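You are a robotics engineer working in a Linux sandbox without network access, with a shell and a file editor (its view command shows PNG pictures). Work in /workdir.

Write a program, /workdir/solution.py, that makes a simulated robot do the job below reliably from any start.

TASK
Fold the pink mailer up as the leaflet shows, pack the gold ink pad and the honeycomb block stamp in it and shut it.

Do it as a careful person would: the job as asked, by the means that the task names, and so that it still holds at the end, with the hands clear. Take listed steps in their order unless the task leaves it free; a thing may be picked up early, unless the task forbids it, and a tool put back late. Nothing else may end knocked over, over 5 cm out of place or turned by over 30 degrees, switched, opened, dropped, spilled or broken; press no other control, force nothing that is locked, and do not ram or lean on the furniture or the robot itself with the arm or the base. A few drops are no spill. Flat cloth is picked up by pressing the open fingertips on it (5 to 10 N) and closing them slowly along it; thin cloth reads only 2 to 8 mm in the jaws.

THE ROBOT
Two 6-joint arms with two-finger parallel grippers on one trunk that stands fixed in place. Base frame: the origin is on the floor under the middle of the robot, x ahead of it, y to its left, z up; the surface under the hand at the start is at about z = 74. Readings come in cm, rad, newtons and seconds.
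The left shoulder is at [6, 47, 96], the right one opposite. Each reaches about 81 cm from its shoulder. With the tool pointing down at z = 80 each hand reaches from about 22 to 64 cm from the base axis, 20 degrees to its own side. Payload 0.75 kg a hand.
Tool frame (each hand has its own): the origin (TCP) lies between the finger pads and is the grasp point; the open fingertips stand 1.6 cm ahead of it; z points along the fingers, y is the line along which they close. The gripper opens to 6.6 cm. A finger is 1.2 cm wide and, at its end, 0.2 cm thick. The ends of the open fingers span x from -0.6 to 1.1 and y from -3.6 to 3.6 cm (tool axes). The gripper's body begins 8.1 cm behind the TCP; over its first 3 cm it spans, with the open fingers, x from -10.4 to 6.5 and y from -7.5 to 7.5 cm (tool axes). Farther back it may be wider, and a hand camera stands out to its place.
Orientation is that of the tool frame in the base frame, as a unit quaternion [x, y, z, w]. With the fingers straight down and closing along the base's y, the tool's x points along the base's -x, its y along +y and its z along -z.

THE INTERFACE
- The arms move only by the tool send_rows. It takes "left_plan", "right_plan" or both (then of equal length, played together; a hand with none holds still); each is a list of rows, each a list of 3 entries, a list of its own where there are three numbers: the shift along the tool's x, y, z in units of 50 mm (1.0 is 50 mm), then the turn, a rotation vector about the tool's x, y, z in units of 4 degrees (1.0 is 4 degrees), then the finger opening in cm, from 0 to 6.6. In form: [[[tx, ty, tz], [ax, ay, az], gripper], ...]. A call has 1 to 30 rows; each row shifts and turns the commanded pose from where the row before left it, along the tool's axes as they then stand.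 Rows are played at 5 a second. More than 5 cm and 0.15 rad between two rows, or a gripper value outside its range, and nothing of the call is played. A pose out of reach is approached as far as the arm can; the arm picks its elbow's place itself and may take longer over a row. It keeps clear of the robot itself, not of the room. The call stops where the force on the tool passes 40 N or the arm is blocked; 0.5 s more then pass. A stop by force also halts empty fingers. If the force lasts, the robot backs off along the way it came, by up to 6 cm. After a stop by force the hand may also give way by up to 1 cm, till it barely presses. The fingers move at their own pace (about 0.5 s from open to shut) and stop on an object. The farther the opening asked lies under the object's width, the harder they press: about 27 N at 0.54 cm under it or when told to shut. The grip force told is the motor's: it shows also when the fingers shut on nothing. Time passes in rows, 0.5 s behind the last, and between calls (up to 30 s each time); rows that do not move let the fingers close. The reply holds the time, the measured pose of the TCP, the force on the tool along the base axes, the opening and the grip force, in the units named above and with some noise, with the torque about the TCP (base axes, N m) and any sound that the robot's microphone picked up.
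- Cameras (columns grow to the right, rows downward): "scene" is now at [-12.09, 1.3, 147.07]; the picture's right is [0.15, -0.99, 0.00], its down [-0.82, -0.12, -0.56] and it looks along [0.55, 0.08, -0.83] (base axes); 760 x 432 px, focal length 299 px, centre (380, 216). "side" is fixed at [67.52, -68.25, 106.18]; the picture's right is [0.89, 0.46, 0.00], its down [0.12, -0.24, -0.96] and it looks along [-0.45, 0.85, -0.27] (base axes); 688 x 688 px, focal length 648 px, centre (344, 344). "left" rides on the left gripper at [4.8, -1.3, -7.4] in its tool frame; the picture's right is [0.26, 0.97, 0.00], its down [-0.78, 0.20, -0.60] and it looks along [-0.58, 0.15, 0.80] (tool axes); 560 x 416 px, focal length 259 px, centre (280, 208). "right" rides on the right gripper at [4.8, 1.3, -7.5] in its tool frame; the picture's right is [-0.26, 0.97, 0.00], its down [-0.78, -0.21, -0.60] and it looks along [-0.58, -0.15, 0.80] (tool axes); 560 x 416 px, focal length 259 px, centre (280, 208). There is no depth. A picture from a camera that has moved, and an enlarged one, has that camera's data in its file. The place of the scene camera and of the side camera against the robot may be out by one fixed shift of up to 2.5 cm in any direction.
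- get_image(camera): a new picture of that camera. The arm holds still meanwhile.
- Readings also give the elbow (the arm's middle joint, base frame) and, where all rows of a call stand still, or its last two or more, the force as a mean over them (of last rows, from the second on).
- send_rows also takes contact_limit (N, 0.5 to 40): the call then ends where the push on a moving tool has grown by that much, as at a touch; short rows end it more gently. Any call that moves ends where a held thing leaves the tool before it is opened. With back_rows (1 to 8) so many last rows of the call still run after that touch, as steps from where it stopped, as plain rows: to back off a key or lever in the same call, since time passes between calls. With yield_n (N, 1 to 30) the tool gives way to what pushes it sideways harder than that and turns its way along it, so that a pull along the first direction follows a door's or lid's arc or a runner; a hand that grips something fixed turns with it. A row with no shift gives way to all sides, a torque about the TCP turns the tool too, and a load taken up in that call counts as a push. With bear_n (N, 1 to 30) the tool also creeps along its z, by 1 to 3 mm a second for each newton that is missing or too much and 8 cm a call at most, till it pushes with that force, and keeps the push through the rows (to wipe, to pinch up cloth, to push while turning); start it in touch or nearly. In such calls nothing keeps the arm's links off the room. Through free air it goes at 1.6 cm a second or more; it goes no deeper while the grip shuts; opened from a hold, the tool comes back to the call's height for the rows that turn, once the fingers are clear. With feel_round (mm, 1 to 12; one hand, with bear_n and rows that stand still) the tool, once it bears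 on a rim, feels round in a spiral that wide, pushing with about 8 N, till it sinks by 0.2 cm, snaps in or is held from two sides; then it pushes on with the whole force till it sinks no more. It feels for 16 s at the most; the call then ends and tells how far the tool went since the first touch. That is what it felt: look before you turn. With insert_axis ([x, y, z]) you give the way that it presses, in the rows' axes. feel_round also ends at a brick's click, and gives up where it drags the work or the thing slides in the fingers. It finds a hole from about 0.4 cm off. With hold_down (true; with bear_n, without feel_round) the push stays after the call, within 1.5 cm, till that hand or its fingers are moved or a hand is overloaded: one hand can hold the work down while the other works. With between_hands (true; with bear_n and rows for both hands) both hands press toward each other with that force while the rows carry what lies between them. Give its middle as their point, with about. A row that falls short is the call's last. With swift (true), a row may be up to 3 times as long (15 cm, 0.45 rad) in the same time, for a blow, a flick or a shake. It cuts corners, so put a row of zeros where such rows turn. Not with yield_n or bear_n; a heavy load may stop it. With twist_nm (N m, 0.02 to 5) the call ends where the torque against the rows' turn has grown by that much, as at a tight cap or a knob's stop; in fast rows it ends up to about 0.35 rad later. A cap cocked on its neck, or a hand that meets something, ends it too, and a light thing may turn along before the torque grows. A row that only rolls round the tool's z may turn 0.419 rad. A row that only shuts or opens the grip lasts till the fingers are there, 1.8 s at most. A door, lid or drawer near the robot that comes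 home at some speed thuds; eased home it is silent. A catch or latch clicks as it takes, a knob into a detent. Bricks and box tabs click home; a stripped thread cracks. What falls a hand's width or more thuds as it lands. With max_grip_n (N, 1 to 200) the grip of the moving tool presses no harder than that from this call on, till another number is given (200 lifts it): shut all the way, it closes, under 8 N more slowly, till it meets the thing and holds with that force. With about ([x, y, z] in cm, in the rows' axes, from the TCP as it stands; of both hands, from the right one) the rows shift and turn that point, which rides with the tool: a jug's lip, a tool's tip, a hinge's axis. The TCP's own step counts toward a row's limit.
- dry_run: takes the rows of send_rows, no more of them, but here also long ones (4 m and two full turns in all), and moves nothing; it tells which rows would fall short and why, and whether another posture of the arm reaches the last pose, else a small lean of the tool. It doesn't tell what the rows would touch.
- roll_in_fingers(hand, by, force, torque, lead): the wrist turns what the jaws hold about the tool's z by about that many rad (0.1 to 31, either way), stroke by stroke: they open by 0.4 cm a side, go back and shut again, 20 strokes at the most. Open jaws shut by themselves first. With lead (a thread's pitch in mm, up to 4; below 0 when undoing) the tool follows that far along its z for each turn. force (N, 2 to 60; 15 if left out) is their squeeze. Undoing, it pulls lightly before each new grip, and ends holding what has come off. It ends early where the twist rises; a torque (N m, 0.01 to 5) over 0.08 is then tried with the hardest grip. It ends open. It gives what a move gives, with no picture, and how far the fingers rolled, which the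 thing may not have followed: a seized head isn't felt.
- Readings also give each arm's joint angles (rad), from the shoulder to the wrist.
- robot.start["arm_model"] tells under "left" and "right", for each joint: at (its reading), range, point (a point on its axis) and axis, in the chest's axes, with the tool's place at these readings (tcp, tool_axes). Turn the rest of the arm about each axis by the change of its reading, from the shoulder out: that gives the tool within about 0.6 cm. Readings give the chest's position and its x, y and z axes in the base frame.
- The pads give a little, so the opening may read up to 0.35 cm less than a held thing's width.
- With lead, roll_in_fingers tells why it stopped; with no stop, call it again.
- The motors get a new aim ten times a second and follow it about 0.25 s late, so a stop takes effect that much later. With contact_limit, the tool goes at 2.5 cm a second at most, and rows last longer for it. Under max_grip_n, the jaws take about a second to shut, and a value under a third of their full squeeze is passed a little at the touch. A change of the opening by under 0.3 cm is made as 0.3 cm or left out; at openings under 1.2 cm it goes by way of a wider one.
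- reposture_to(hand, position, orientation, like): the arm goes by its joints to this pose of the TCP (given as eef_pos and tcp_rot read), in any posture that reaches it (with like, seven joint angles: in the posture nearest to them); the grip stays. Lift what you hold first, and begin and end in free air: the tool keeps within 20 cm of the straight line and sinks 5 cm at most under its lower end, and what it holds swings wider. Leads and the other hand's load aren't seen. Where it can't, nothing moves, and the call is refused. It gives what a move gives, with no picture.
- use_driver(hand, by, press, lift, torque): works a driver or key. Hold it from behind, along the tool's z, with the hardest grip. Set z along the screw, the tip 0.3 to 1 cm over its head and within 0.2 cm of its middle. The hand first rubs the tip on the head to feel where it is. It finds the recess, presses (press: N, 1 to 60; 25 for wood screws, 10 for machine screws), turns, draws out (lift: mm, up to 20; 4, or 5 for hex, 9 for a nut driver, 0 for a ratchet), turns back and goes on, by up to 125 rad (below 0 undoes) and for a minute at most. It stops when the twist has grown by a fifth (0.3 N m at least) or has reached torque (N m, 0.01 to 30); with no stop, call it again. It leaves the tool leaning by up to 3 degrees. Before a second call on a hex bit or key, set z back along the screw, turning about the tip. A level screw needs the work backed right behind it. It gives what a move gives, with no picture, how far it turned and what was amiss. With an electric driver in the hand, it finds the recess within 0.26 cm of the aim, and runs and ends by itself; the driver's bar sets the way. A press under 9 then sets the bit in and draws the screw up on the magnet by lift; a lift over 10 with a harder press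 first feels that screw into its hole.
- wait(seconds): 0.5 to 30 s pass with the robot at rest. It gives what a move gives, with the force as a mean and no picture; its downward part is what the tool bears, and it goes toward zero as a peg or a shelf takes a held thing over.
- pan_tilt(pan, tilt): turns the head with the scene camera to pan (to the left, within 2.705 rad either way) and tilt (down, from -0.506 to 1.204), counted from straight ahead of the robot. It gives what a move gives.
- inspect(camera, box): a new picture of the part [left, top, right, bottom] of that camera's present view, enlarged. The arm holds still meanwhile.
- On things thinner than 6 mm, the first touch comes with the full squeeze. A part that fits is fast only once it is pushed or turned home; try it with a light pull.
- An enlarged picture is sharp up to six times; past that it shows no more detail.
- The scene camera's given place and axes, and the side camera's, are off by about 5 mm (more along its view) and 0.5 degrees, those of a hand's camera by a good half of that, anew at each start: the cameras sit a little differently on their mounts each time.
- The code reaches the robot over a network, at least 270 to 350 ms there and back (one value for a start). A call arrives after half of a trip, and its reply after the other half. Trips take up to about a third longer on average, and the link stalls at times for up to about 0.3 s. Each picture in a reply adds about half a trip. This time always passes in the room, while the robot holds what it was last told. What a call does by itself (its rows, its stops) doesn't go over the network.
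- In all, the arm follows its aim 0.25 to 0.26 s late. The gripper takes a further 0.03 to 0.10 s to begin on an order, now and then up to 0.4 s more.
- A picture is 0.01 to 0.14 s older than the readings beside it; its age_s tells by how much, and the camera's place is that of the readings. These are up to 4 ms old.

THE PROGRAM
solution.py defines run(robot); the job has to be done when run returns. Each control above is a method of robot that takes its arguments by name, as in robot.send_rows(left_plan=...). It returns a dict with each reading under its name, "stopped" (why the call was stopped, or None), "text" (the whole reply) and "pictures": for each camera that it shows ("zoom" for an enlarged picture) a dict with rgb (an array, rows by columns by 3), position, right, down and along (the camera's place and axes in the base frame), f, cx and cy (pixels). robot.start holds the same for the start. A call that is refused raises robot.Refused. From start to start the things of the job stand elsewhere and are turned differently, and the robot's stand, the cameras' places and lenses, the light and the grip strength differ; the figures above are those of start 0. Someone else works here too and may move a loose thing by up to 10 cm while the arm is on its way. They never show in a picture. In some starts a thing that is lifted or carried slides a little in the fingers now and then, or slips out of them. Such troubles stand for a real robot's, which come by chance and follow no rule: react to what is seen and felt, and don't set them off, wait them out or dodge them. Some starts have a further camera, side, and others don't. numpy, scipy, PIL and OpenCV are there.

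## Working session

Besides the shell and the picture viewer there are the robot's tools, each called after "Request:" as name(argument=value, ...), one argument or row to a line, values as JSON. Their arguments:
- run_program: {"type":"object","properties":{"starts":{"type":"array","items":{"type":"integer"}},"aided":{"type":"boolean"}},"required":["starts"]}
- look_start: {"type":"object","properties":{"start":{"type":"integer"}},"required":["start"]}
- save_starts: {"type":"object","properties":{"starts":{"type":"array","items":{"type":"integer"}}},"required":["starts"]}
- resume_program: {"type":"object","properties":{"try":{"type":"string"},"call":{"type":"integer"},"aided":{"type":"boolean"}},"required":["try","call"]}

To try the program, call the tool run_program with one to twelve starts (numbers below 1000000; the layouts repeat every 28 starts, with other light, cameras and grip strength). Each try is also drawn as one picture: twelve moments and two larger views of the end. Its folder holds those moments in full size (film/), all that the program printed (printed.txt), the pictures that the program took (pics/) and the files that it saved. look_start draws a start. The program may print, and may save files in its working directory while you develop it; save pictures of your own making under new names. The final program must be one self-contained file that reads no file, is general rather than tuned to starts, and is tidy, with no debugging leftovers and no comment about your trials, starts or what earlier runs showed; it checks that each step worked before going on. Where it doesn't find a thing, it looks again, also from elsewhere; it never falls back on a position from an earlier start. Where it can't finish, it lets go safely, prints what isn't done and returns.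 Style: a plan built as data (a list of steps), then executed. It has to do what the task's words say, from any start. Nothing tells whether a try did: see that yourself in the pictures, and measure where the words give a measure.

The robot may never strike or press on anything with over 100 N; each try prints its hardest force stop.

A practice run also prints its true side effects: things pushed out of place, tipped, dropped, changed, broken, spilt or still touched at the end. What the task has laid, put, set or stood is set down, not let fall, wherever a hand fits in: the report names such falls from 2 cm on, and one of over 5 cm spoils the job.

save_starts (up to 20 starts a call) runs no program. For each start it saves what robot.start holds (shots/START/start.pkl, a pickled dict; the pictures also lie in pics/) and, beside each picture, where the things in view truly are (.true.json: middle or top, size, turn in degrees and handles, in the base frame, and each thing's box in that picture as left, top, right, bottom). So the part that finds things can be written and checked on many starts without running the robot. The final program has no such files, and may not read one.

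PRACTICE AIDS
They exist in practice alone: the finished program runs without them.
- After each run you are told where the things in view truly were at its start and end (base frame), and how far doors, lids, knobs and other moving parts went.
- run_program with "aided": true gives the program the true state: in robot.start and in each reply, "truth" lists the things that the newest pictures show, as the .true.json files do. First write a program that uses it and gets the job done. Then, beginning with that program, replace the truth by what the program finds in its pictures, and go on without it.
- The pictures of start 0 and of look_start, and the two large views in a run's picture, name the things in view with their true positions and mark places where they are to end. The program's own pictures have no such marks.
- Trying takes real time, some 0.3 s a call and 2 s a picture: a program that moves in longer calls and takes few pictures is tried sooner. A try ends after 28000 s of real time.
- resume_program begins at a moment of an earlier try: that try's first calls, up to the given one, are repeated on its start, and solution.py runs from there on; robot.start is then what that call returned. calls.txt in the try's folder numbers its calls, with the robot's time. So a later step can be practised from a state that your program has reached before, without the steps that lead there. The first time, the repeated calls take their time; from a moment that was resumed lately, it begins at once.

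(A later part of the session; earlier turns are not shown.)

```bash
cd /workdir/dev; cat p1_motion.py; cat hooks2.py
```

```text
import re
from collections import namedtuple
from functools import partial

import cv2
import numpy as np
from scipy.ndimage import map_coordinates
from scipy.optimize import least_squares, minimize
from scipy.spatial.transform import Rotation

TABLE = 74.0                    # height of the table top (all lengths in cm)
TIP = 1.6                       # fingertips ahead of the TCP
OPEN = 6.6                      # widest opening of a gripper
UP = np.array([0.0, 0.0, 1.0])
JOINTS = [0, 1, 3, 4, 5, 6]     # the six moving joints among the seven that are read
JOINT_LAG = np.radians([0.28, 0.45, 0.5, 0.4, 0.3, 0.4])        # how far friction holds a joint back
JOINT_STIFFNESS = np.array([160.0, 260.0, 180.0, 40.0, 40.0, 15.0])  # N m per rad


class Failed(Exception):
    """A step did not get its result."""


# ---------------------------------------------------------------- geometry

def turn(vector):
    """Rotation matrix of a rotation vector (rad)."""
    return cv2.Rodrigues(np.asarray(vector, float))[0]


def turn_vector(matrix):
    return Rotation.from_matrix(matrix).as_rotvec()


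def about(axis, degrees):
    return turn(np.eye(3)["xyz".index(axis)] * np.radians(degrees))


def polar(radius, degrees):
    return radius * np.cos(np.radians(degrees)), radius * np.sin(np.radians(degrees))


def pointing(azimuth, tilt, roll=0.0):
    """Tool axes with the fingers leaning from straight down toward an azimuth; at roll 0 they close level."""
    return about("z", azimuth) @ about("y", 180 - tilt) @ about("z", roll)


class Frame(namedtuple("Frame", "x y yaw")):
    """A place on the table: origin and turn (degrees) in the base frame."""

    @property
    def axes(self):
        return about("z", self.yaw)

    def world(self, points):
        return np.asarray(points, float) @ self.axes.T + [self.x, self.y, TABLE]

    def local(self, points):
        return (np.asarray(points, float) - [self.x, self.y, TABLE]) @ self.axes


def apart(a, b):
    """How far two places differ (cm), a degree counting as 0.4 cm."""
    return np.linalg.norm(np.subtract(a, b) * (1, 1, 0.4))


def between(a, b):
    """Places from one to another, a few cm apart."""
    return [Frame(*place) for place in np.linspace(a, b, int(np.linalg.norm(np.subtract(b, a) * (1, 1, 0.2)) / 3) + 2)]


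# Where a hand is to be: TCP, tool axes, opening, and the force (N) that it is to put on what it touches.
Goal = namedtuple("Goal", "position axes opening push")


def goal(frame, point, axes, opening=0.0, finger=0, push=(0, 0, 0)):
    """The goal that puts a fingertip (-1, +1, or 0 for midway between the two) on a point of a frame."""
    axes = frame.axes @ axes
    return Goal(frame.world(point) - axes @ [0, finger * opening / 2, TIP], axes, opening,
                frame.axes @ np.asarray(push, float))


# ---------------------------------------------------------------- arms

class Arm:
    """One arm's kinematics. True joint angles are the read ones plus `offset`."""

    def __init__(self, name, start):
        model = start["arm_model"][name]
        chest = np.array(start["chest position"])
        self.name = name
        self.side = 1 if name == "right" else -1
        self.rest = np.array(model["at"])[JOINTS]
        self.limits = np.array(model["range"])[JOINTS] + [0.06, -0.06]
        self.points = np.array(model["point"])[JOINTS] + chest
        self.joint_axes = np.array([a / np.linalg.norm(a) for a in np.array(model["axis"])[JOINTS]])
        self.tcp = np.array(model["tcp"]) + chest
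        self.tool = Rotation.from_matrix(np.array(model["tool_axes"]).T).as_matrix()
        self.offset = np.zeros(6)
        self.mount = np.zeros(6)
        self.read(start)
        self.opening = float(np.clip(self.width, 0, OPEN))
        self.restart()

    def read(self, reply):
        self.angles = np.array(reply[self.name + "_joint angles"])[JOINTS]
        self.reading = (np.array(reply[self.name + "_eef_pos"], float),
                        Rotation.from_quat(reply[self.name + "_tcp_rot"]).as_matrix())
        self.width = reply[self.name + "_gripper_width"]
        self.force = np.array(reply[self.name + "_wrist_force"])

    def restart(self):
        """Go on from where the arm is, as the robot does after a stop."""
        self.command = self.reading
        self.target = self.angles + self.offset
        self.lead = np.zeros(6)
        self.push = np.zeros(3)

    def forward(self, angles):
        """TCP, tool axes and Jacobian."""
        axes, shift, points, lines = np.eye(3), np.zeros(3), [], []
        for point, axis, change in zip(self.points, self.joint_axes, angles - self.rest):
            points.append(axes @ point + shift)
            lines.append(axes @ axis)
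            step = turn(lines[-1] * change)
            axes, shift = step @ axes, step @ (shift - points[-1]) + points[-1]
        tcp, lines = axes @ self.tcp + shift, np.array(lines)
        return tcp, axes @ self.tool, np.vstack([np.cross(lines, tcp - points).T, lines.T])

    def inverse(self, position, axes, angles):
        """Joint angles near the given ones for a pose, and how far they miss it (cm; a rad counts as 2 cm)."""
        weight = np.array([1, 1, 1, 12, 12, 12])
        for _ in range(80):
            tcp, tool, jacobian = self.forward(angles)
            error = np.r_[position - tcp, turn_vector(axes @ tool.T)] * weight
            if np.linalg.norm(error) < 0.01:
                break
            jacobian = jacobian * weight[:, None]
            step = np.linalg.solve(jacobian.T @ jacobian + 0.2 * np.eye(6), jacobian.T @ error)
            angles = np.clip(angles + step * min(1, 0.3 / np.abs(step).max()), *self.limits.T)
        return angles, max(np.linalg.norm(error[:3]), np.linalg.norm(error[3:]) / 6)

    def posture(self, aim):
        """Joint angles for a goal with the wrist bent the usual way, or None if it is out of reach."""
        heading = np.arctan2(*(aim.position - self.points[0])[1::-1]) * self.joint_axes[0, 2]
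        for roll in (0, -2, 2):
            angles, miss = self.inverse(aim.position, aim.axes, np.array([heading, 0.4, 1.6, 0, 1.0, roll]))
            if miss < 0.05 and angles[4] > 0:
                return angles
        return None

    def reaches(self, goals):
        """Whether the arm can go through these goals in one posture."""
        angles = self.posture(goals[0])
        if angles is None:
            return False
        for aim in goals:
            angles, miss = self.inverse(aim.position, aim.axes, angles)
            if miss > 0.05:
                return False
        return True

    def pose(self):
        """The true TCP and tool axes."""
        return self.forward(self.angles + self.offset)[:2]

    def fingertip(self, finger=0):
        position, axes = self.pose()
        return position + axes @ [0, finger * self.width / 2, TIP]

    def aim(self):
        """The goal that the hand was last given."""
        return Goal(*self.forward(self.target)[:2], self.opening, self.push)

    def row(self, angles, opening, push):
        """The row that leads to true joint angles, allowing for joint friction and for a push."""
        change = angles - self.target
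        self.lead = np.clip(self.lead + 3 * change, -JOINT_LAG, JOINT_LAG)
        self.target, self.opening, self.push = angles, opening, push
        give = self.forward(angles)[2][:3].T @ push / 100 / JOINT_STIFFNESS
        position, axes, _ = self.forward(angles - self.offset + self.lead + give)
        shift = self.command[1].T @ (position - self.command[0])
        rotation = turn_vector(self.command[1].T @ axes)
        shift *= min(1, 4.9 / max(np.linalg.norm(shift), 1e-9))
        rotation *= min(1, 0.148 / max(np.linalg.norm(rotation), 1e-9))
        self.command = (self.command[0] + self.command[1] @ shift, self.command[1] @ turn(rotation))
        return [(shift / 5).tolist(), (np.degrees(rotation) / 4).tolist(), float(np.clip(opening, 0, OPEN))]


class Rig:
    """Moves the arms through goals."""

    def __init__(self, robot):
        self.robot = robot
        self.left, self.right = Arm("left", robot.start), Arm("right", robot.start)
        self.arms = (self.left, self.right)
        self.heard = ""

    def arm(self, side):
        return self.right if side > 0 else self.left

    def take(self, reply):
        for arm in self.arms:
            arm.read(reply)
        self.heard += reply["text"]
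        return reply

    def play(self, tracks, carrying=False, **options):
        """Play lists of (joint angles, opening, push), one list per arm, all of one length.

        Rows that would fall short, and the rest after a stop by force, are tried with lighter pushes."""
        done, stops, length = 0, 0, len(next(iter(tracks.values())))
        tracks = {arm: tracks.get(arm, [(arm.target, arm.opening, arm.push)] * length) for arm in self.arms}
        ease = 1.0
        while done < length:
            before = {arm: dict(vars(arm)) for arm in tracks}
            plans = {arm.name + "_plan": [arm.row(angles, opening, ease * push)
                                          for angles, opening, push in track[done:done + 30]]
                     for arm, track in tracks.items()}
            forecast = self.robot.dry_run(**plans)["text"]
            if "short" in forecast or "every row is in reach" not in forecast:
                for arm in tracks:
                    vars(arm).update(before[arm])
                if ease < 0.6:
                    raise Failed(forecast)
                ease *= 0.75
                continue
            stop = self.take(self.robot.send_rows(**plans, **options))["stopped"]
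            if not stop:
                done += 30
                continue
            for arm in tracks:
                arm.restart()
            slipped, row = "left the tool" in stop, re.search(r"row (\d+)", stop)
            stops += 0.25 if slipped else 1
            if carrying or stops > 2 or not row:
                raise Failed(stop)
            done += int(row.group(1)) - 1
            ease *= 1 if slipped else 0.6

    def move(self, paths, speed=8.0, slack=0.6, **options):
        """Take each hand along straight lines through its goals, in step with the other (speed in cm/s)."""
        last = {arm: arm.aim() for arm in paths}
        angles = {arm: arm.target for arm in paths}
        tracks = {arm: [] for arm in paths}
        for index in range(max(map(len, paths.values()))):
            aims = {arm: path[min(index, len(path) - 1)] for arm, path in paths.items()}
            turns = {arm: turn_vector(last[arm].axes.T @ aims[arm].axes) for arm in paths}
            rows = int(np.ceil(max(max(np.linalg.norm(aims[arm].position - last[arm].position) * 5 / speed,
                                       np.linalg.norm(turns[arm]) / 0.11,
                                       np.linalg.norm(aims[arm].push - last[arm].push) / 5,
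                                       abs(aims[arm].opening - last[arm].opening) * 2 / speed, 1)
                                   for arm in paths) - 0.01))
            for arm in paths:
                a, b = last[arm], aims[arm]
                for part in np.arange(1, rows + 1) / rows:
                    angles[arm], miss = arm.inverse(a.position + part * (b.position - a.position),
                                                    a.axes @ turn(part * turns[arm]), angles[arm])
                    if miss > slack:
                        raise Failed(f"the {arm.name} hand cannot reach {np.round(b.position)}")
                    tracks[arm].append((angles[arm], a.opening + part * (b.opening - a.opening),
                                        a.push + part * (b.push - a.push)))
            last = aims
        self.play(tracks, **options)

    def follow(self, paths, speed):
        """Like move, but goal by goal, each time making up for what a hand missed at the last."""
        trims = {arm: np.zeros(3) for arm in paths}
        for aims in zip(*paths.values()):
            self.move({arm: [aim._replace(position=aim.position + trims[arm])] for arm, aim in zip(paths, aims)}, speed)
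            for arm, aim in zip(paths, aims):
                miss = (aim.position - arm.pose()[0]) * [1, 1, aim.push[2] > -5]
                trims[arm] = np.clip(trims[arm] + 0.7 * miss, -1.5, 1.5)

    def swing(self, aims):
        """Take hands through free air to their goals, joint by joint."""
        ends = {arm: arm.posture(aim) for arm, aim in aims.items()}
        rows = 1
        for arm, end in ends.items():
            if end is None:
                raise Failed(f"the {arm.name} hand cannot reach {np.round(aims[arm].position)}")
            for part in np.linspace(0, 1, 5):
                rate = arm.forward(arm.target + part * (end - arm.target))[2] @ (end - arm.target)
                rows = max(rows, np.linalg.norm(rate[:3]) / 3.5, np.linalg.norm(rate[3:]) / 0.12,
                           np.abs(end - arm.target).max() / 0.15)
        parts = np.linspace(0, 1, int(np.ceil(rows)) + 1)[1:]
        self.play({arm: [(arm.target + part * (end - arm.target), aims[arm].opening, np.zeros(3)) for part in parts]
                   for arm, end in ends.items()})

    def pause(self, seconds=0.5):
        self.take(self.robot.wait(seconds=seconds))


# ---------------------------------------------------------------- dev hooks
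import pickle, base64, zlib, traceback, sys, time
np.set_printoptions(precision=2, suppress=True, linewidth=200)
KEY={'front wall':'front','back wall':'back','lid':'lid','tuck flap':'tuck'}
for _s,_n in ((-1,'left'),(1,'right')):
    for _k,_v in {'front ear':'front ear','back ear':'back ear','outer wall':'outer','wall top':'top','inner wall':'inner','lid wing':'wing'}.items(): KEY[_n+' '+_k]=(_v,_s)
N=lambda k:{'front':'F','back':'B'}.get(k,k) if isinstance(k,str) else 'LR'[k[1]>0]+k[0].replace('back ear','be').replace('front ear','fe').replace('outer','out').replace('inner','in')
LOG=open('dev.txt','w'); _print=print; BRIEF=[]
def print(*a): _print(*a,file=LOG); LOG.flush()
class Spy:
    def __init__(s,robot,calls): s._r=robot; s.start=robot.start; s.Refused=robot.Refused; s.calls=calls; s.truth={}; s.fresh=set(); s.note(robot.start); s.job=None
    def note(s,r):
        if r.get('truth'): s.fresh=set()
        for t in r.get('truth') or []: s.truth[t['name']]=t; s.fresh.add(t['name'])
    def __getattr__(s,n):
        f=getattr(s._r,n)
        def call(**k):
            r=f(**k); s.calls+=1; s.note(r)
            if n=='send_rows':
                known=('t:','chest','head','stops so')+tuple(h+k for h in ('left_','right_') for k in ('eef','tcp','wrist','gripper','joint','elbow'))+('left joints allow','right joints allow')
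                extra=[l for l in r['text'].split('\n') if not l.startswith(known) and 'joints allow' not in l and 'mean force' not in l]
                if extra: print('  ![%d]'%s.calls,' / '.join(extra)[:260])
            return r
        return call
def tframe(j):
    T=j.robot.truth; m=T['pink mailer']; yaw=m['yaw']
    ps={'left outer wall':(-9.32,0),'right outer wall':(9.32,0),'front wall':(0,-5.9),'back wall':(0,5.9)}
    A=[(ps[k],T['pink mailer '+k]['pivot'][:2]) for k in ps if 'pink mailer '+k in j.robot.fresh]+[((0,0),m['centre'][:2])]
    a=np.array([x[0] for x in A],float); b=np.array([x[1] for x in A])
    if len(A)>2:
        a0,b0=a-a.mean(0),b-b.mean(0); y=np.degrees(np.arctan2((a0[:,0]*b0[:,1]-a0[:,1]*b0[:,0]).sum(),(a0*b0).sum())); yaw=np.clip(y,yaw-.5,yaw+.5)
    return Frame(*(b-a@about('z',yaw)[:2,:2].T).mean(0),yaw)
def tfolds(j): return {KEY[n[12:]]:t['now'] for n,t in j.robot.truth.items() if n[12:] in KEY and 'now' in t and n in j.robot.fresh}
SHOWN={}
def st(j,tag='',arms=(),finger=0):
    R=j.robot; m=R.truth.get('pink mailer')
    h=' '.join('%s=%d'%(N(k),round(v)) for k,v in tfolds(j).items() if abs(v-SHOWN.get(k,0))>=1.5 and not SHOWN.update({k:v}))
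    s=' '.join('%s%s e%s F%s w%.2f'%(a.name[0],np.round(j.frame.local(a.fingertip(finger*a.side)),1),np.round(j.frame.axes.T@(a.pose()[0]-a.aim().position),1),np.round(j.frame.axes.T@a.force).astype(int),a.width) for a in arms)
    print('  %d %s |'%(R.calls,tag),h,'|',m and '%s %s %s %d t%d'%(*m['centre'],m['yaw'],m['tilt']),s)
_move=Rig.move
def move(rig,paths,*a,**k):
    f=sys._getframe(1)
    while f.f_code.co_name in('go','follow','carry','lower'): f=f.f_back
    try: _move(rig,paths,*a,**k)
    finally:
        if rig.robot.job.frame is not None and f.f_code.co_name!='rise': st(rig.robot.job,f.f_code.co_name,list(paths))
Rig.move=move
_fit=Shape.fit; LAST={}
def fit(S,frame,folds,unknown,loose):
    t=time.time(); r=_fit(S,frame,folds,unknown,loose); LAST.update(q=r[2],t=time.time()-t,prior=(tuple(frame),dict(folds),unknown,loose),cam=tuple(S.camera)); return r
Shape.fit=fit
_best=Shape.best
def best(S,frame,folds,choices,blur,doubt=np.inf):
    r=_best(S,frame,folds,choices,blur,doubt)
    if len(choices)==46 and blur<2: print('  ! side lid',r['lid'],'true',tfolds(JOB).get('lid'),np.round(np.subtract(frame,JOB.frame),1),[int(S.score(frame,{**folds,**c},blur)) for c in choices[:5]+choices[18:26]])
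    return r
Shape.best=best
_scene=Job.scene
def scene(j,corners):
    r=_scene(j,corners); LAST['rgb']=r[0].rgb; return r
Job.scene=scene
_look=Job.look
def look(j,expected=None,settled=False):
    try: return _look(j,expected,settled)
    finally:
        T=tfolds(j); e=np.subtract(j.frame,tframe(j)) if T else np.zeros(3)
        if getattr(j,'tied',None) is None: j.tied=e; print(' tied',e)
        bad=' '.join('%s %d/%d'%(N(k),j.folds[k],v) for k,v in T.items() if abs(j.folds[k]-v)>5)
        print(' LOOK%s %d q%.2f'%('.' if settled else '',j.robot.calls,LAST['q']),np.round(j.frame,1),'err',np.round(e-j.tied,1),' '.join('%s=%d'%(N(k),j.folds[k]) for k in (expected or {})),'MISFIT '+bad if bad else '')
        if not settled or expected or apart(e,j.tied)>0.5:
            pickle.dump(dict(jpg=cv2.imencode('.png',LAST['rgb'])[1],cam=LAST['cam'],prior=LAST['prior'],frame=tuple(np.add(tframe(j),j.tied)) if T else tuple(j.frame),folds={**j.folds,**T},fresh=set(T)),open('ob_%04d.pkl'%j.robot.calls,'wb'))
Job.look=look
_match=match_item
def match_item(item,rgb,camera,centre,reach,floor=0.0):
    p,q=_match(item,rgb,camera,centre,reach,floor); t=JOB.robot.truth.get(item.name)
    print(' ITEM',JOB.robot.calls,item.name[:5],'q%.2f'%q,np.round(p,1),'floor %.1f'%floor,t and ('true',t['centre'],t['yaw'],t['tilt'],item.name in JOB.robot.fresh)); return p,q
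def plain(o):
    if isinstance(o,Item): return ('@item',o.name)
    if isinstance(o,tuple) and hasattr(o,'_fields'): return ('@nt',type(o).__name__,[plain(x) for x in o])
    if isinstance(o,(list,set)): return type(o)(plain(x) for x in o)
    if isinstance(o,dict): return {plain(k):plain(x) for k,x in o.items()}
    return o
def unplain(o):
    if isinstance(o,tuple) and len(o) and isinstance(o[0],str):
        if o[0]=='@item': return PAD if o[1]==PAD.name else STAMP
        if o[0]=='@nt': return globals()[o[1]](*[unplain(x) for x in o[2]])
    if isinstance(o,(list,set)): return type(o)(unplain(x) for x in o)
    if isinstance(o,dict): return {unplain(k):unplain(x) for k,x in o.items()}
    return o
def save(j,name):
    d=dict(calls=j.robot.calls,step=name,truth=j.robot.truth,start={k:v for k,v in j.robot.start.items() if k not in('pictures','truth')},
           job=plain({k:v for k,v in vars(j).items() if k not in('robot','rig')}),arms=[dict(vars(a)) for a in j.rig.arms])
    pickle.dump(d,open('st_%d.pkl'%j.robot.calls,'wb'))
_attempt=attempt
def attempt(job,step):
    save(job,step.name); print('STEP',job.robot.calls,step.name)
    if BRIEF and BRIEF[-1][0]==step.name: BRIEF[-1][1]+=1
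    else: BRIEF.append([step.name,1])
    _attempt(job,step)
    if not step.done(): print('NOT DONE',step.name)
def snap(j,q=(0,0,4),half=16,cam='scene'):
    c=j.overview if cam=='scene' else j.side_cam; p=j.frame.world(q); u,v=c.project(p); hw=half*c.f/((p-c.position)@c.axes[:,2]); W,H=2*c.centre; hh=hw*H/W
    j.robot.inspect(camera=cam,box=[max(0,int(u-hw)),max(0,int(v-hh)),min(int(W),int(u+hw)),min(int(H),int(v+hh))])
UNTIL=FROM=None; experiment=None
def run(robot):
    global JOB
    d=pickle.loads(zlib.decompress(base64.b64decode(STATE))) if STATE else None
    R=Spy(robot,d['calls'] if d else 0)
    if d: R.start=d['start']; R.truth={**d['truth'],**R.truth}
    JOB=j=Job(R); R.job=j
    if d:
        for a,v in zip(j.rig.arms,d['arms']): vars(a).update(v)
        vars(j).update(unplain(d['job']))
    elif 'side' in robot.start['pictures']: j.side_cam=Camera.of(robot.start['pictures']['side'])
    plan=make_plan(j); names=[s.name for s in plan]
    if not experiment: plan=plan[names.index(FROM or d['step']) if d else 0:names.index(UNTIL)+1 if UNTIL else None]
    try:
        left=experiment(j) if experiment else execute(j,plan)
        _print('UNDONE: '+left[0].name if left else 'ALL DONE','| repeated:',[b for b in BRIEF if b[1]>1],'lid',j.robot.truth.get('pink mailer lid',{}).get('now'))
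    except Exception: _print(traceback.format_exc()[-700:]); print(traceback.format_exc())
```

```bash
cd /workdir/dev; for s in 11 12 13 0; do ./s.sh 083_start$s; echo; done
```

```text
0 calibrate arms and cameras | 90 move pad | 129 move stamp | 168 slide 27 [27.4 0.3 -95.6] NOT | 190 slide 27 [27.1 0.4 -91.6] | 210 lift back wall B=0 Rbe=36 [239] stopped in row 17 (left hand): the force on the tool passed its limit a NOT | 248 lift back wall B=0 Rbe=37 NOT | 269 lift back wall B=0 Rbe=39 NOT | 290 lift back wall B=0 Rbe=37 NOT

0 calibrate arms and cameras | 94 move pad | 135 move stamp !the honeycomb block stamp is not where it was NOT | 157 move stamp | 196 slide 27 [27.6 -0.7 -91] | 224 lift back wall B=0 Rbe=3 !the ear stays flat NOT | 284 lift back wall B=0 Rbe=3 !the ear stays flat NOT | 344 lift back wall B=0 Rbe=34 [386] stopped in row 5 (right hand): the force on the tool passed its limit a NOT | 412 lift back wall B=0 Rbe=37 NOT

0 calibrate arms and cameras | 94 move pad | 133 move stamp | 139 slide 27 [27.4 -0.4 -93.7] NOT | 165 slide 27 [27.2 -0.2 -89.9] | 185 lift back wall B=0 Rbe=34 [229] stopped in row 17 (left hand): the force on the tool passed its limit a NOT | 238 lift back wall B=0 Rbe=37 NOT | 259 lift back wall B=0 Rbe=36 NOT | 280 lift back wall B=0 Rbe=36 NOT

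0 calibrate arms and cameras | 94 move pad | 100 move stamp !the honeycomb block stamp is not where it was NOT | 122 move stamp | 161 slide 27 [27.5 0.2 -85.6] [172] stopped in row 3 (left hand): the force on the tool passed its limit at NOT | 191 slide 27 [27.1 0 -89.1] | 211 lift back wall B=39 Rbe=25 | 262 slide 39 [37.8 0.6 -86.1] NOT | 287 slide 39 [38.2 0.6 -87] NOT | 306 slide 39 [38.4 0.8 -88.5] | 325 crease back wall B=65 Rbe=0 | 346 slide 41 [39.9 0.2 -91.1] | 367 lift front wall F=48 Rfe=24 | 403 crease front wall F=74 Rfe=0 | 424 fold right back ear in Rbe=75 | 443 fold right front ear in Rfe=79 | 462 fold left back ear in Lbe=73 | 481 fold left front ear in Lfe=82 | 500 stand long walls up B=61 F=75 | 523 raise right side Rout=40 Rtop=22 MIS Rtop 22/7 | 555 roll right side Rout=43 Rtop=85 Rin=9 B=67 F=75 MIS Rtop 85/33 Rin 9/67 [583] stopped in row 5 (right hand): the held thing left the tool; the comman NOT | 614 roll right side Rout=48 Rtop=81 Rin=9 B=67 F=73 MIS Rtop 81/35 Rin 9/69 Lfe 75/63 NOT | 679 roll right side Rout=38 Rtop=81 Rin=9 B=67 F=73 MIS Rtop 81/53 Rin 9/34 [743] stopped in row 7 (right hand): the force on the tool passed its limit a NOT
```

```bash
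cd /workdir/dev; ./s.sh 083_start11 208 270; echo; ./s.sh 083_start13 183 240; echo; ./s.sh 083_start0 210 262; ls ../runs/083_start11 | head -40
```

```text
LOOK 210 q0.30 [27.1 0.4 -91.6] err [0 -0.1 0.1]
STEP 210 lift the back wall
LOOK 213 q0.22 [27.1 0.4 -91.6] err [0 0 -0]
215 hold | | 27.7 0.2 74.1 -91 t0 l[-0.3 -4.8 0.5] e[-0.2 -0.3 0.1] F[-7 -3 28] w6.45
LOOK 216 q0.25 [27.1 0.4 -91.6] err [0 0 0.1]
220 pry | | 27.7 0.2 74.1 -91 t0 r[12.7 8.6 0.4] e[-0.2 0 0.3] F[7 -6 6] w5.01
222 pry | | 27.7 0.1 74.1 -91 t0 r[11.8 8.7 0.3] e[0.9 0.2 0.2] F[15 -9 10] w5.10
224 pry | Rbe=4 | 27.7 0.1 74.1 -91 t0 r[11.8 8.7 0.6] e[0.8 0.2 -0.6] F[5 1 -6] w5.05
226 pry | Rbe=33 | 27.7 0.3 74.1 -90 t0 r[10.7 9 3.5] e[1.4 0.5 -0.6] F[11 -3 1] w5.11
228 pry | Rbe=13 | 27.7 0.3 74.1 -90 t0 r[14 8.5 4.3] e[-0.1 -0.1 -0.1] F[-5 5 -4] w4.98
LOOK 231 q0.23 [27.1 0.4 -89.9] err [0 0 -0] Rbe=13
235 lift_wall | Rbe=27 | 27.7 0.2 74.1 -90 t0 r[9.9 10.3 2.2] e[0 0 0.1] F[5 -5 3] w4.49
237 lift_wall | Rbe=44 B=2 | 27.7 0.2 74.1 -89 t0 r[7.3 10.7 1.7] e[0.7 0.4 -0] F[14 -9 10] w4.52
![239] stopped in row 17 (left hand): the force on the tool passed its limit at 40 N (the readings are from after the stop); the commanded pose is now the measured one
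241 lift_wall | Rbe=51 B=0 | 27.8 0.2 74.1 -89 t0 r[8.1 1.7 3.7] e[-0.2 -1 -0.6] F[-3 5 -5] w4.49
243 lift_wall | Rbe=35 | 27.8 0.2 74.1 -89 t0 r[15.5 9.6 3.6] e[-0.1 0 -0.4] F[-3 6 -6] w4.49
LOOK 248 q0.28 [27.2 0.5 -89.1] err [0 -0.1 0.1] B=0 Rbe=36
NOT DONE lift the back wall
STEP 248 lift the back wall
LOOK 251 q0.21 [27.2 0.5 -89.1] err [0 0 0.1]
253 hold | | 27.8 0.3 74.1 -89 t0 l[-0.3 -5 0.4] e[-0.3 -0.5 0] F[-4 -1 28] w6.38
LOOK 254 q0.23 [27.2 0.5 -89.2] err [0.1 0 0.1]
258 lift_wall | | 27.8 0.3 74.1 -89 t0 r[9.7 10.3 1.9] e[-0.2 0 -0.2] F[5 -5 3] w4.49
260 lift_wall | Rbe=47 | 27.8 0.3 74.1 -89 t0 r[7.3 11.3 1.8] e[0.7 1 0] F[12 -6 9] w4.49
262 lift_wall | Rbe=55 | 27.8 0.2 74.1 -89 t0 r[8.2 1.1 3.7] e[-0.2 -1.6 -0.6] F[-4 6 -5] w4.49
264 lift_wall | Rbe=36 | 27.8 0.2 74.1 -89 t0 r[15.5 9.6 3.6] e[-0.1 0 -0.4] F[-2 6 -6] w4.49
LOOK 269 q0.29 [27.2 0.6 -89.3] err [0 -0.1 0.2] B=0 Rbe=37
NOT DONE lift the back wall
STEP 269 lift the back wall

LOOK 185 q0.31 [27.2 -0.2 -89.9] err [-0.1 -0.1 -0]
STEP 185 lift the back wall
LOOK 188 q0.21 [27.2 -0.2 -89.9] err [-0.1 -0.1 0.1]
190 hold | | 27.9 -0.2 74.1 -90 t0 l[-0.1 -4.7 0.5] e[-0.1 -0.1 0.1] F[-7 -2 25] w6.44
LOOK 191 q0.25 [27.2 -0.2 -89.9] err [-0.1 -0.1 0.1]
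195 pry | | 27.9 -0.3 74.1 -90 t0 r[13.1 8.8 0.3] e[0.2 0.2 0.2] F[9 -5 7] w5.04
197 pry | | 27.9 -0.3 74.1 -90 t0 r[12.3 9.1 0.2] e[1.4 0.5 0.2] F[16 -11 17] w5.21
199 pry | Rbe=4 | 27.9 -0.3 74.1 -90 t0 r[11.8 9.2 0.7] e[0.9 0.6 -0.5] F[0 3 -6] w5.07
201 pry | Rbe=30 | 27.9 -0.3 74.1 -90 t0 r[11 9.1 3.3] e[1.7 0.6 -0.9] F[12 -3 0] w5.21
203 pry | Rbe=10 | 27.9 -0.2 74.1 -90 t0 r[14.2 8.7 3.9] e[0.1 0.1 -0.4] F[-6 6 -4] w5.01
LOOK 206 q0.23 [27.2 -0.2 -89.5] err [-0.1 -0.1 0.1] Rbe=12
210 pry | | 27.9 -0.3 74.1 -90 t0 r[13 9 0.4] e[0.2 0.4 0.3] F[11 -9 12] w5.10
212 pry | | 27.9 -0.3 74.1 -90 t0 r[12.3 9.2 0.2] e[1.3 0.6 0.1] F[15 -10 15] w5.21
214 pry | Rbe=16 | 27.9 -0.3 74.1 -90 t0 r[11.5 9.1 0.8] e[0.6 0.5 -0.5] F[-2 3 -4] w5.04
216 pry | Rbe=47 | 27.9 -0.3 74.1 -90 t0 r[9.9 8.8 3.4] e[0.7 0.2 -0.7] F[2 0 -4] w5.04
218 pry | Rbe=21 | 27.9 -0.3 74.1 -90 t0 r[14.3 8.7 3.9] e[0.2 0.1 -0.5] F[-6 5 -3] w5.01
LOOK 221 q0.24 [27.2 -0.2 -89.4] err [-0.1 -0.1 0.3] Rbe=22
225 lift_wall | Rbe=23 | 27.9 -0.3 74.1 -90 t0 r[10.1 10.6 1.9] e[0.2 0.3 -0.2] F[3 -4 4] w4.51
227 lift_wall | Rbe=39 | 27.9 -0.3 74.1 -90 t0 r[7.6 11.4 1.7] e[1 1.1 -0] F[12 -8 11] w4.51
![229] stopped in row 17 (left hand): the force on the tool passed its limit at 40 N (the readings are from after the stop); the commanded pose is now the measured one
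231 lift_wall | Rbe=51 | 27.9 -0.3 74.1 -90 t0 r[8.2 2 3.8] e[-0.1 -0.7 -0.5] F[-3 5 -4] w4.51
233 lift_wall | Rbe=33 | 27.9 -0.3 74.1 -90 t0 r[15.4 9.6 3.4] e[-0.2 0 -0.6] F[-4 5 -6] w4.51
LOOK 238 q0.28 [27.2 -0.2 -89.5] err [-0.1 -0.1 0.5] B=0 Rbe=34
NOT DONE lift the back wall
STEP 238 lift the back wall

LOOK 211 q0.31 [27.1 0 -89.1] err [0 0.1 0.1]
STEP 211 lift the back wall
LOOK 214 q0.23 [27.1 0 -89.1] err [0 0.1 0.1]
216 hold | | 27.8 0.2 74.1 -89 t0 l[-0.8 -5.3 0.5] e[-0.8 -0.8 0.1] F[-5 -1 35] w6.36
LOOK 217 q0.26 [27.1 0 -89.1] err [0 0.1 0]
221 pry | | 27.8 0.2 74.1 -89 t0 r[12.4 8.4 0.3] e[-0.4 -0.2 0.2] F[8 -8 9] w5.03
223 pry | | 27.8 0.2 74.1 -89 t0 r[12 8.6 0.2] e[1 0 0.1] F[20 -13 15] w5.18
225 pry | | 27.8 0.2 74.1 -89 t0 r[11.9 8.7 0.3] e[1 0.1 -0.9] F[8 -2 -5] w5.11
227 pry | Rbe=32 | 27.9 0.3 74.1 -87 t0 r[10.8 9.1 3.5] e[1.6 0.5 -0.7] F[13 -3 3] w5.18
229 pry | Rbe=12 | 27.9 0.3 74.1 -87 t0 r[13.5 8.3 3.9] e[-0.6 -0.3 -0.4] F[-6 6 -4] w5.00
LOOK 232 q0.24 [27.2 0.1 -87] err [0.1 0.1 0] Rbe=12
236 pry | | 27.9 0.3 74.1 -87 t0 r[12.3 8.5 0.2] e[-0.6 -0.1 0.1] F[9 -8 9] w5.03
238 pry | | 27.9 0.3 74.1 -87 t0 r[11.7 8.7 0.3] e[0.7 0.2 0.2] F[16 -12 17] w5.11
240 pry | Rbe=16 | 27.9 0.3 74.1 -87 t0 r[11.6 8.8 0.6] e[0.6 0.2 -0.7] F[4 1 -4] w5.07
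242 pry | Rbe=58 | 27.9 0.3 74.1 -87 t0 r[9.1 8.5 3.7] e[-0.1 -0.1 -0.4] F[2 0 -4] w5.00
244 pry | Rbe=27 | 27.9 0.3 74.1 -87 t0 r[13.6 8.3 4.1] e[-0.5 -0.3 -0.3] F[-6 7 -3] w5.00
LOOK 247 q0.23 [27.2 0 -86.9] err [0.1 0 0.1] Rbe=27
251 lift_wall | Rbe=31 | 27.9 0.2 74.1 -87 t0 r[9.4 10.2 2.1] e[-0.6 -0.1 0] F[5 -6 3] w4.48
253 lift_wall | Rbe=46 B=2 | 27.9 0.3 74.1 -87 t0 r[7.4 10.8 1.8] e[0.8 0.5 0] F[20 -13 13] w4.51
255 lift_wall | Rbe=32 B=94 Rwing=-8 lid=-2 | 28.0 0.3 74.1 -86 t0 r[9.1 3.5 4.2] e[0.8 0.7 -0.2] F[6 10 -1] w4.59
257 lift_wall | Rbe=28 B=41 Rwing=0 | 28.0 0.3 74.1 -86 t0 r[15 9.3 3.7] e[-0.6 -0.4 -0.3] F[-2 6 -6] w4.48
LOOK 262 q0.19 [27.2 0.7 -86.7] err [0 0.1 0.1] B=39 Rbe=25
STEP 262 slide the mailer to x = 39
calls.txt
dev.txt
film
film.png
ob_0085.pkl
ob_0090.pkl
ob_0129.pkl
ob_0168.pkl
ob_0190.pkl
ob_0210.pkl
ob_0231.pkl
ob_0248.pkl
ob_0269.pkl
ob_0290.pkl
ob_0311.pkl
pics
printed.txt
solution.py
st_0.pkl
st_129.pkl
st_168.pkl
st_190.pkl
st_210.pkl
st_248.pkl
st_269.pkl
st_290.pkl
st_90.pkl
```

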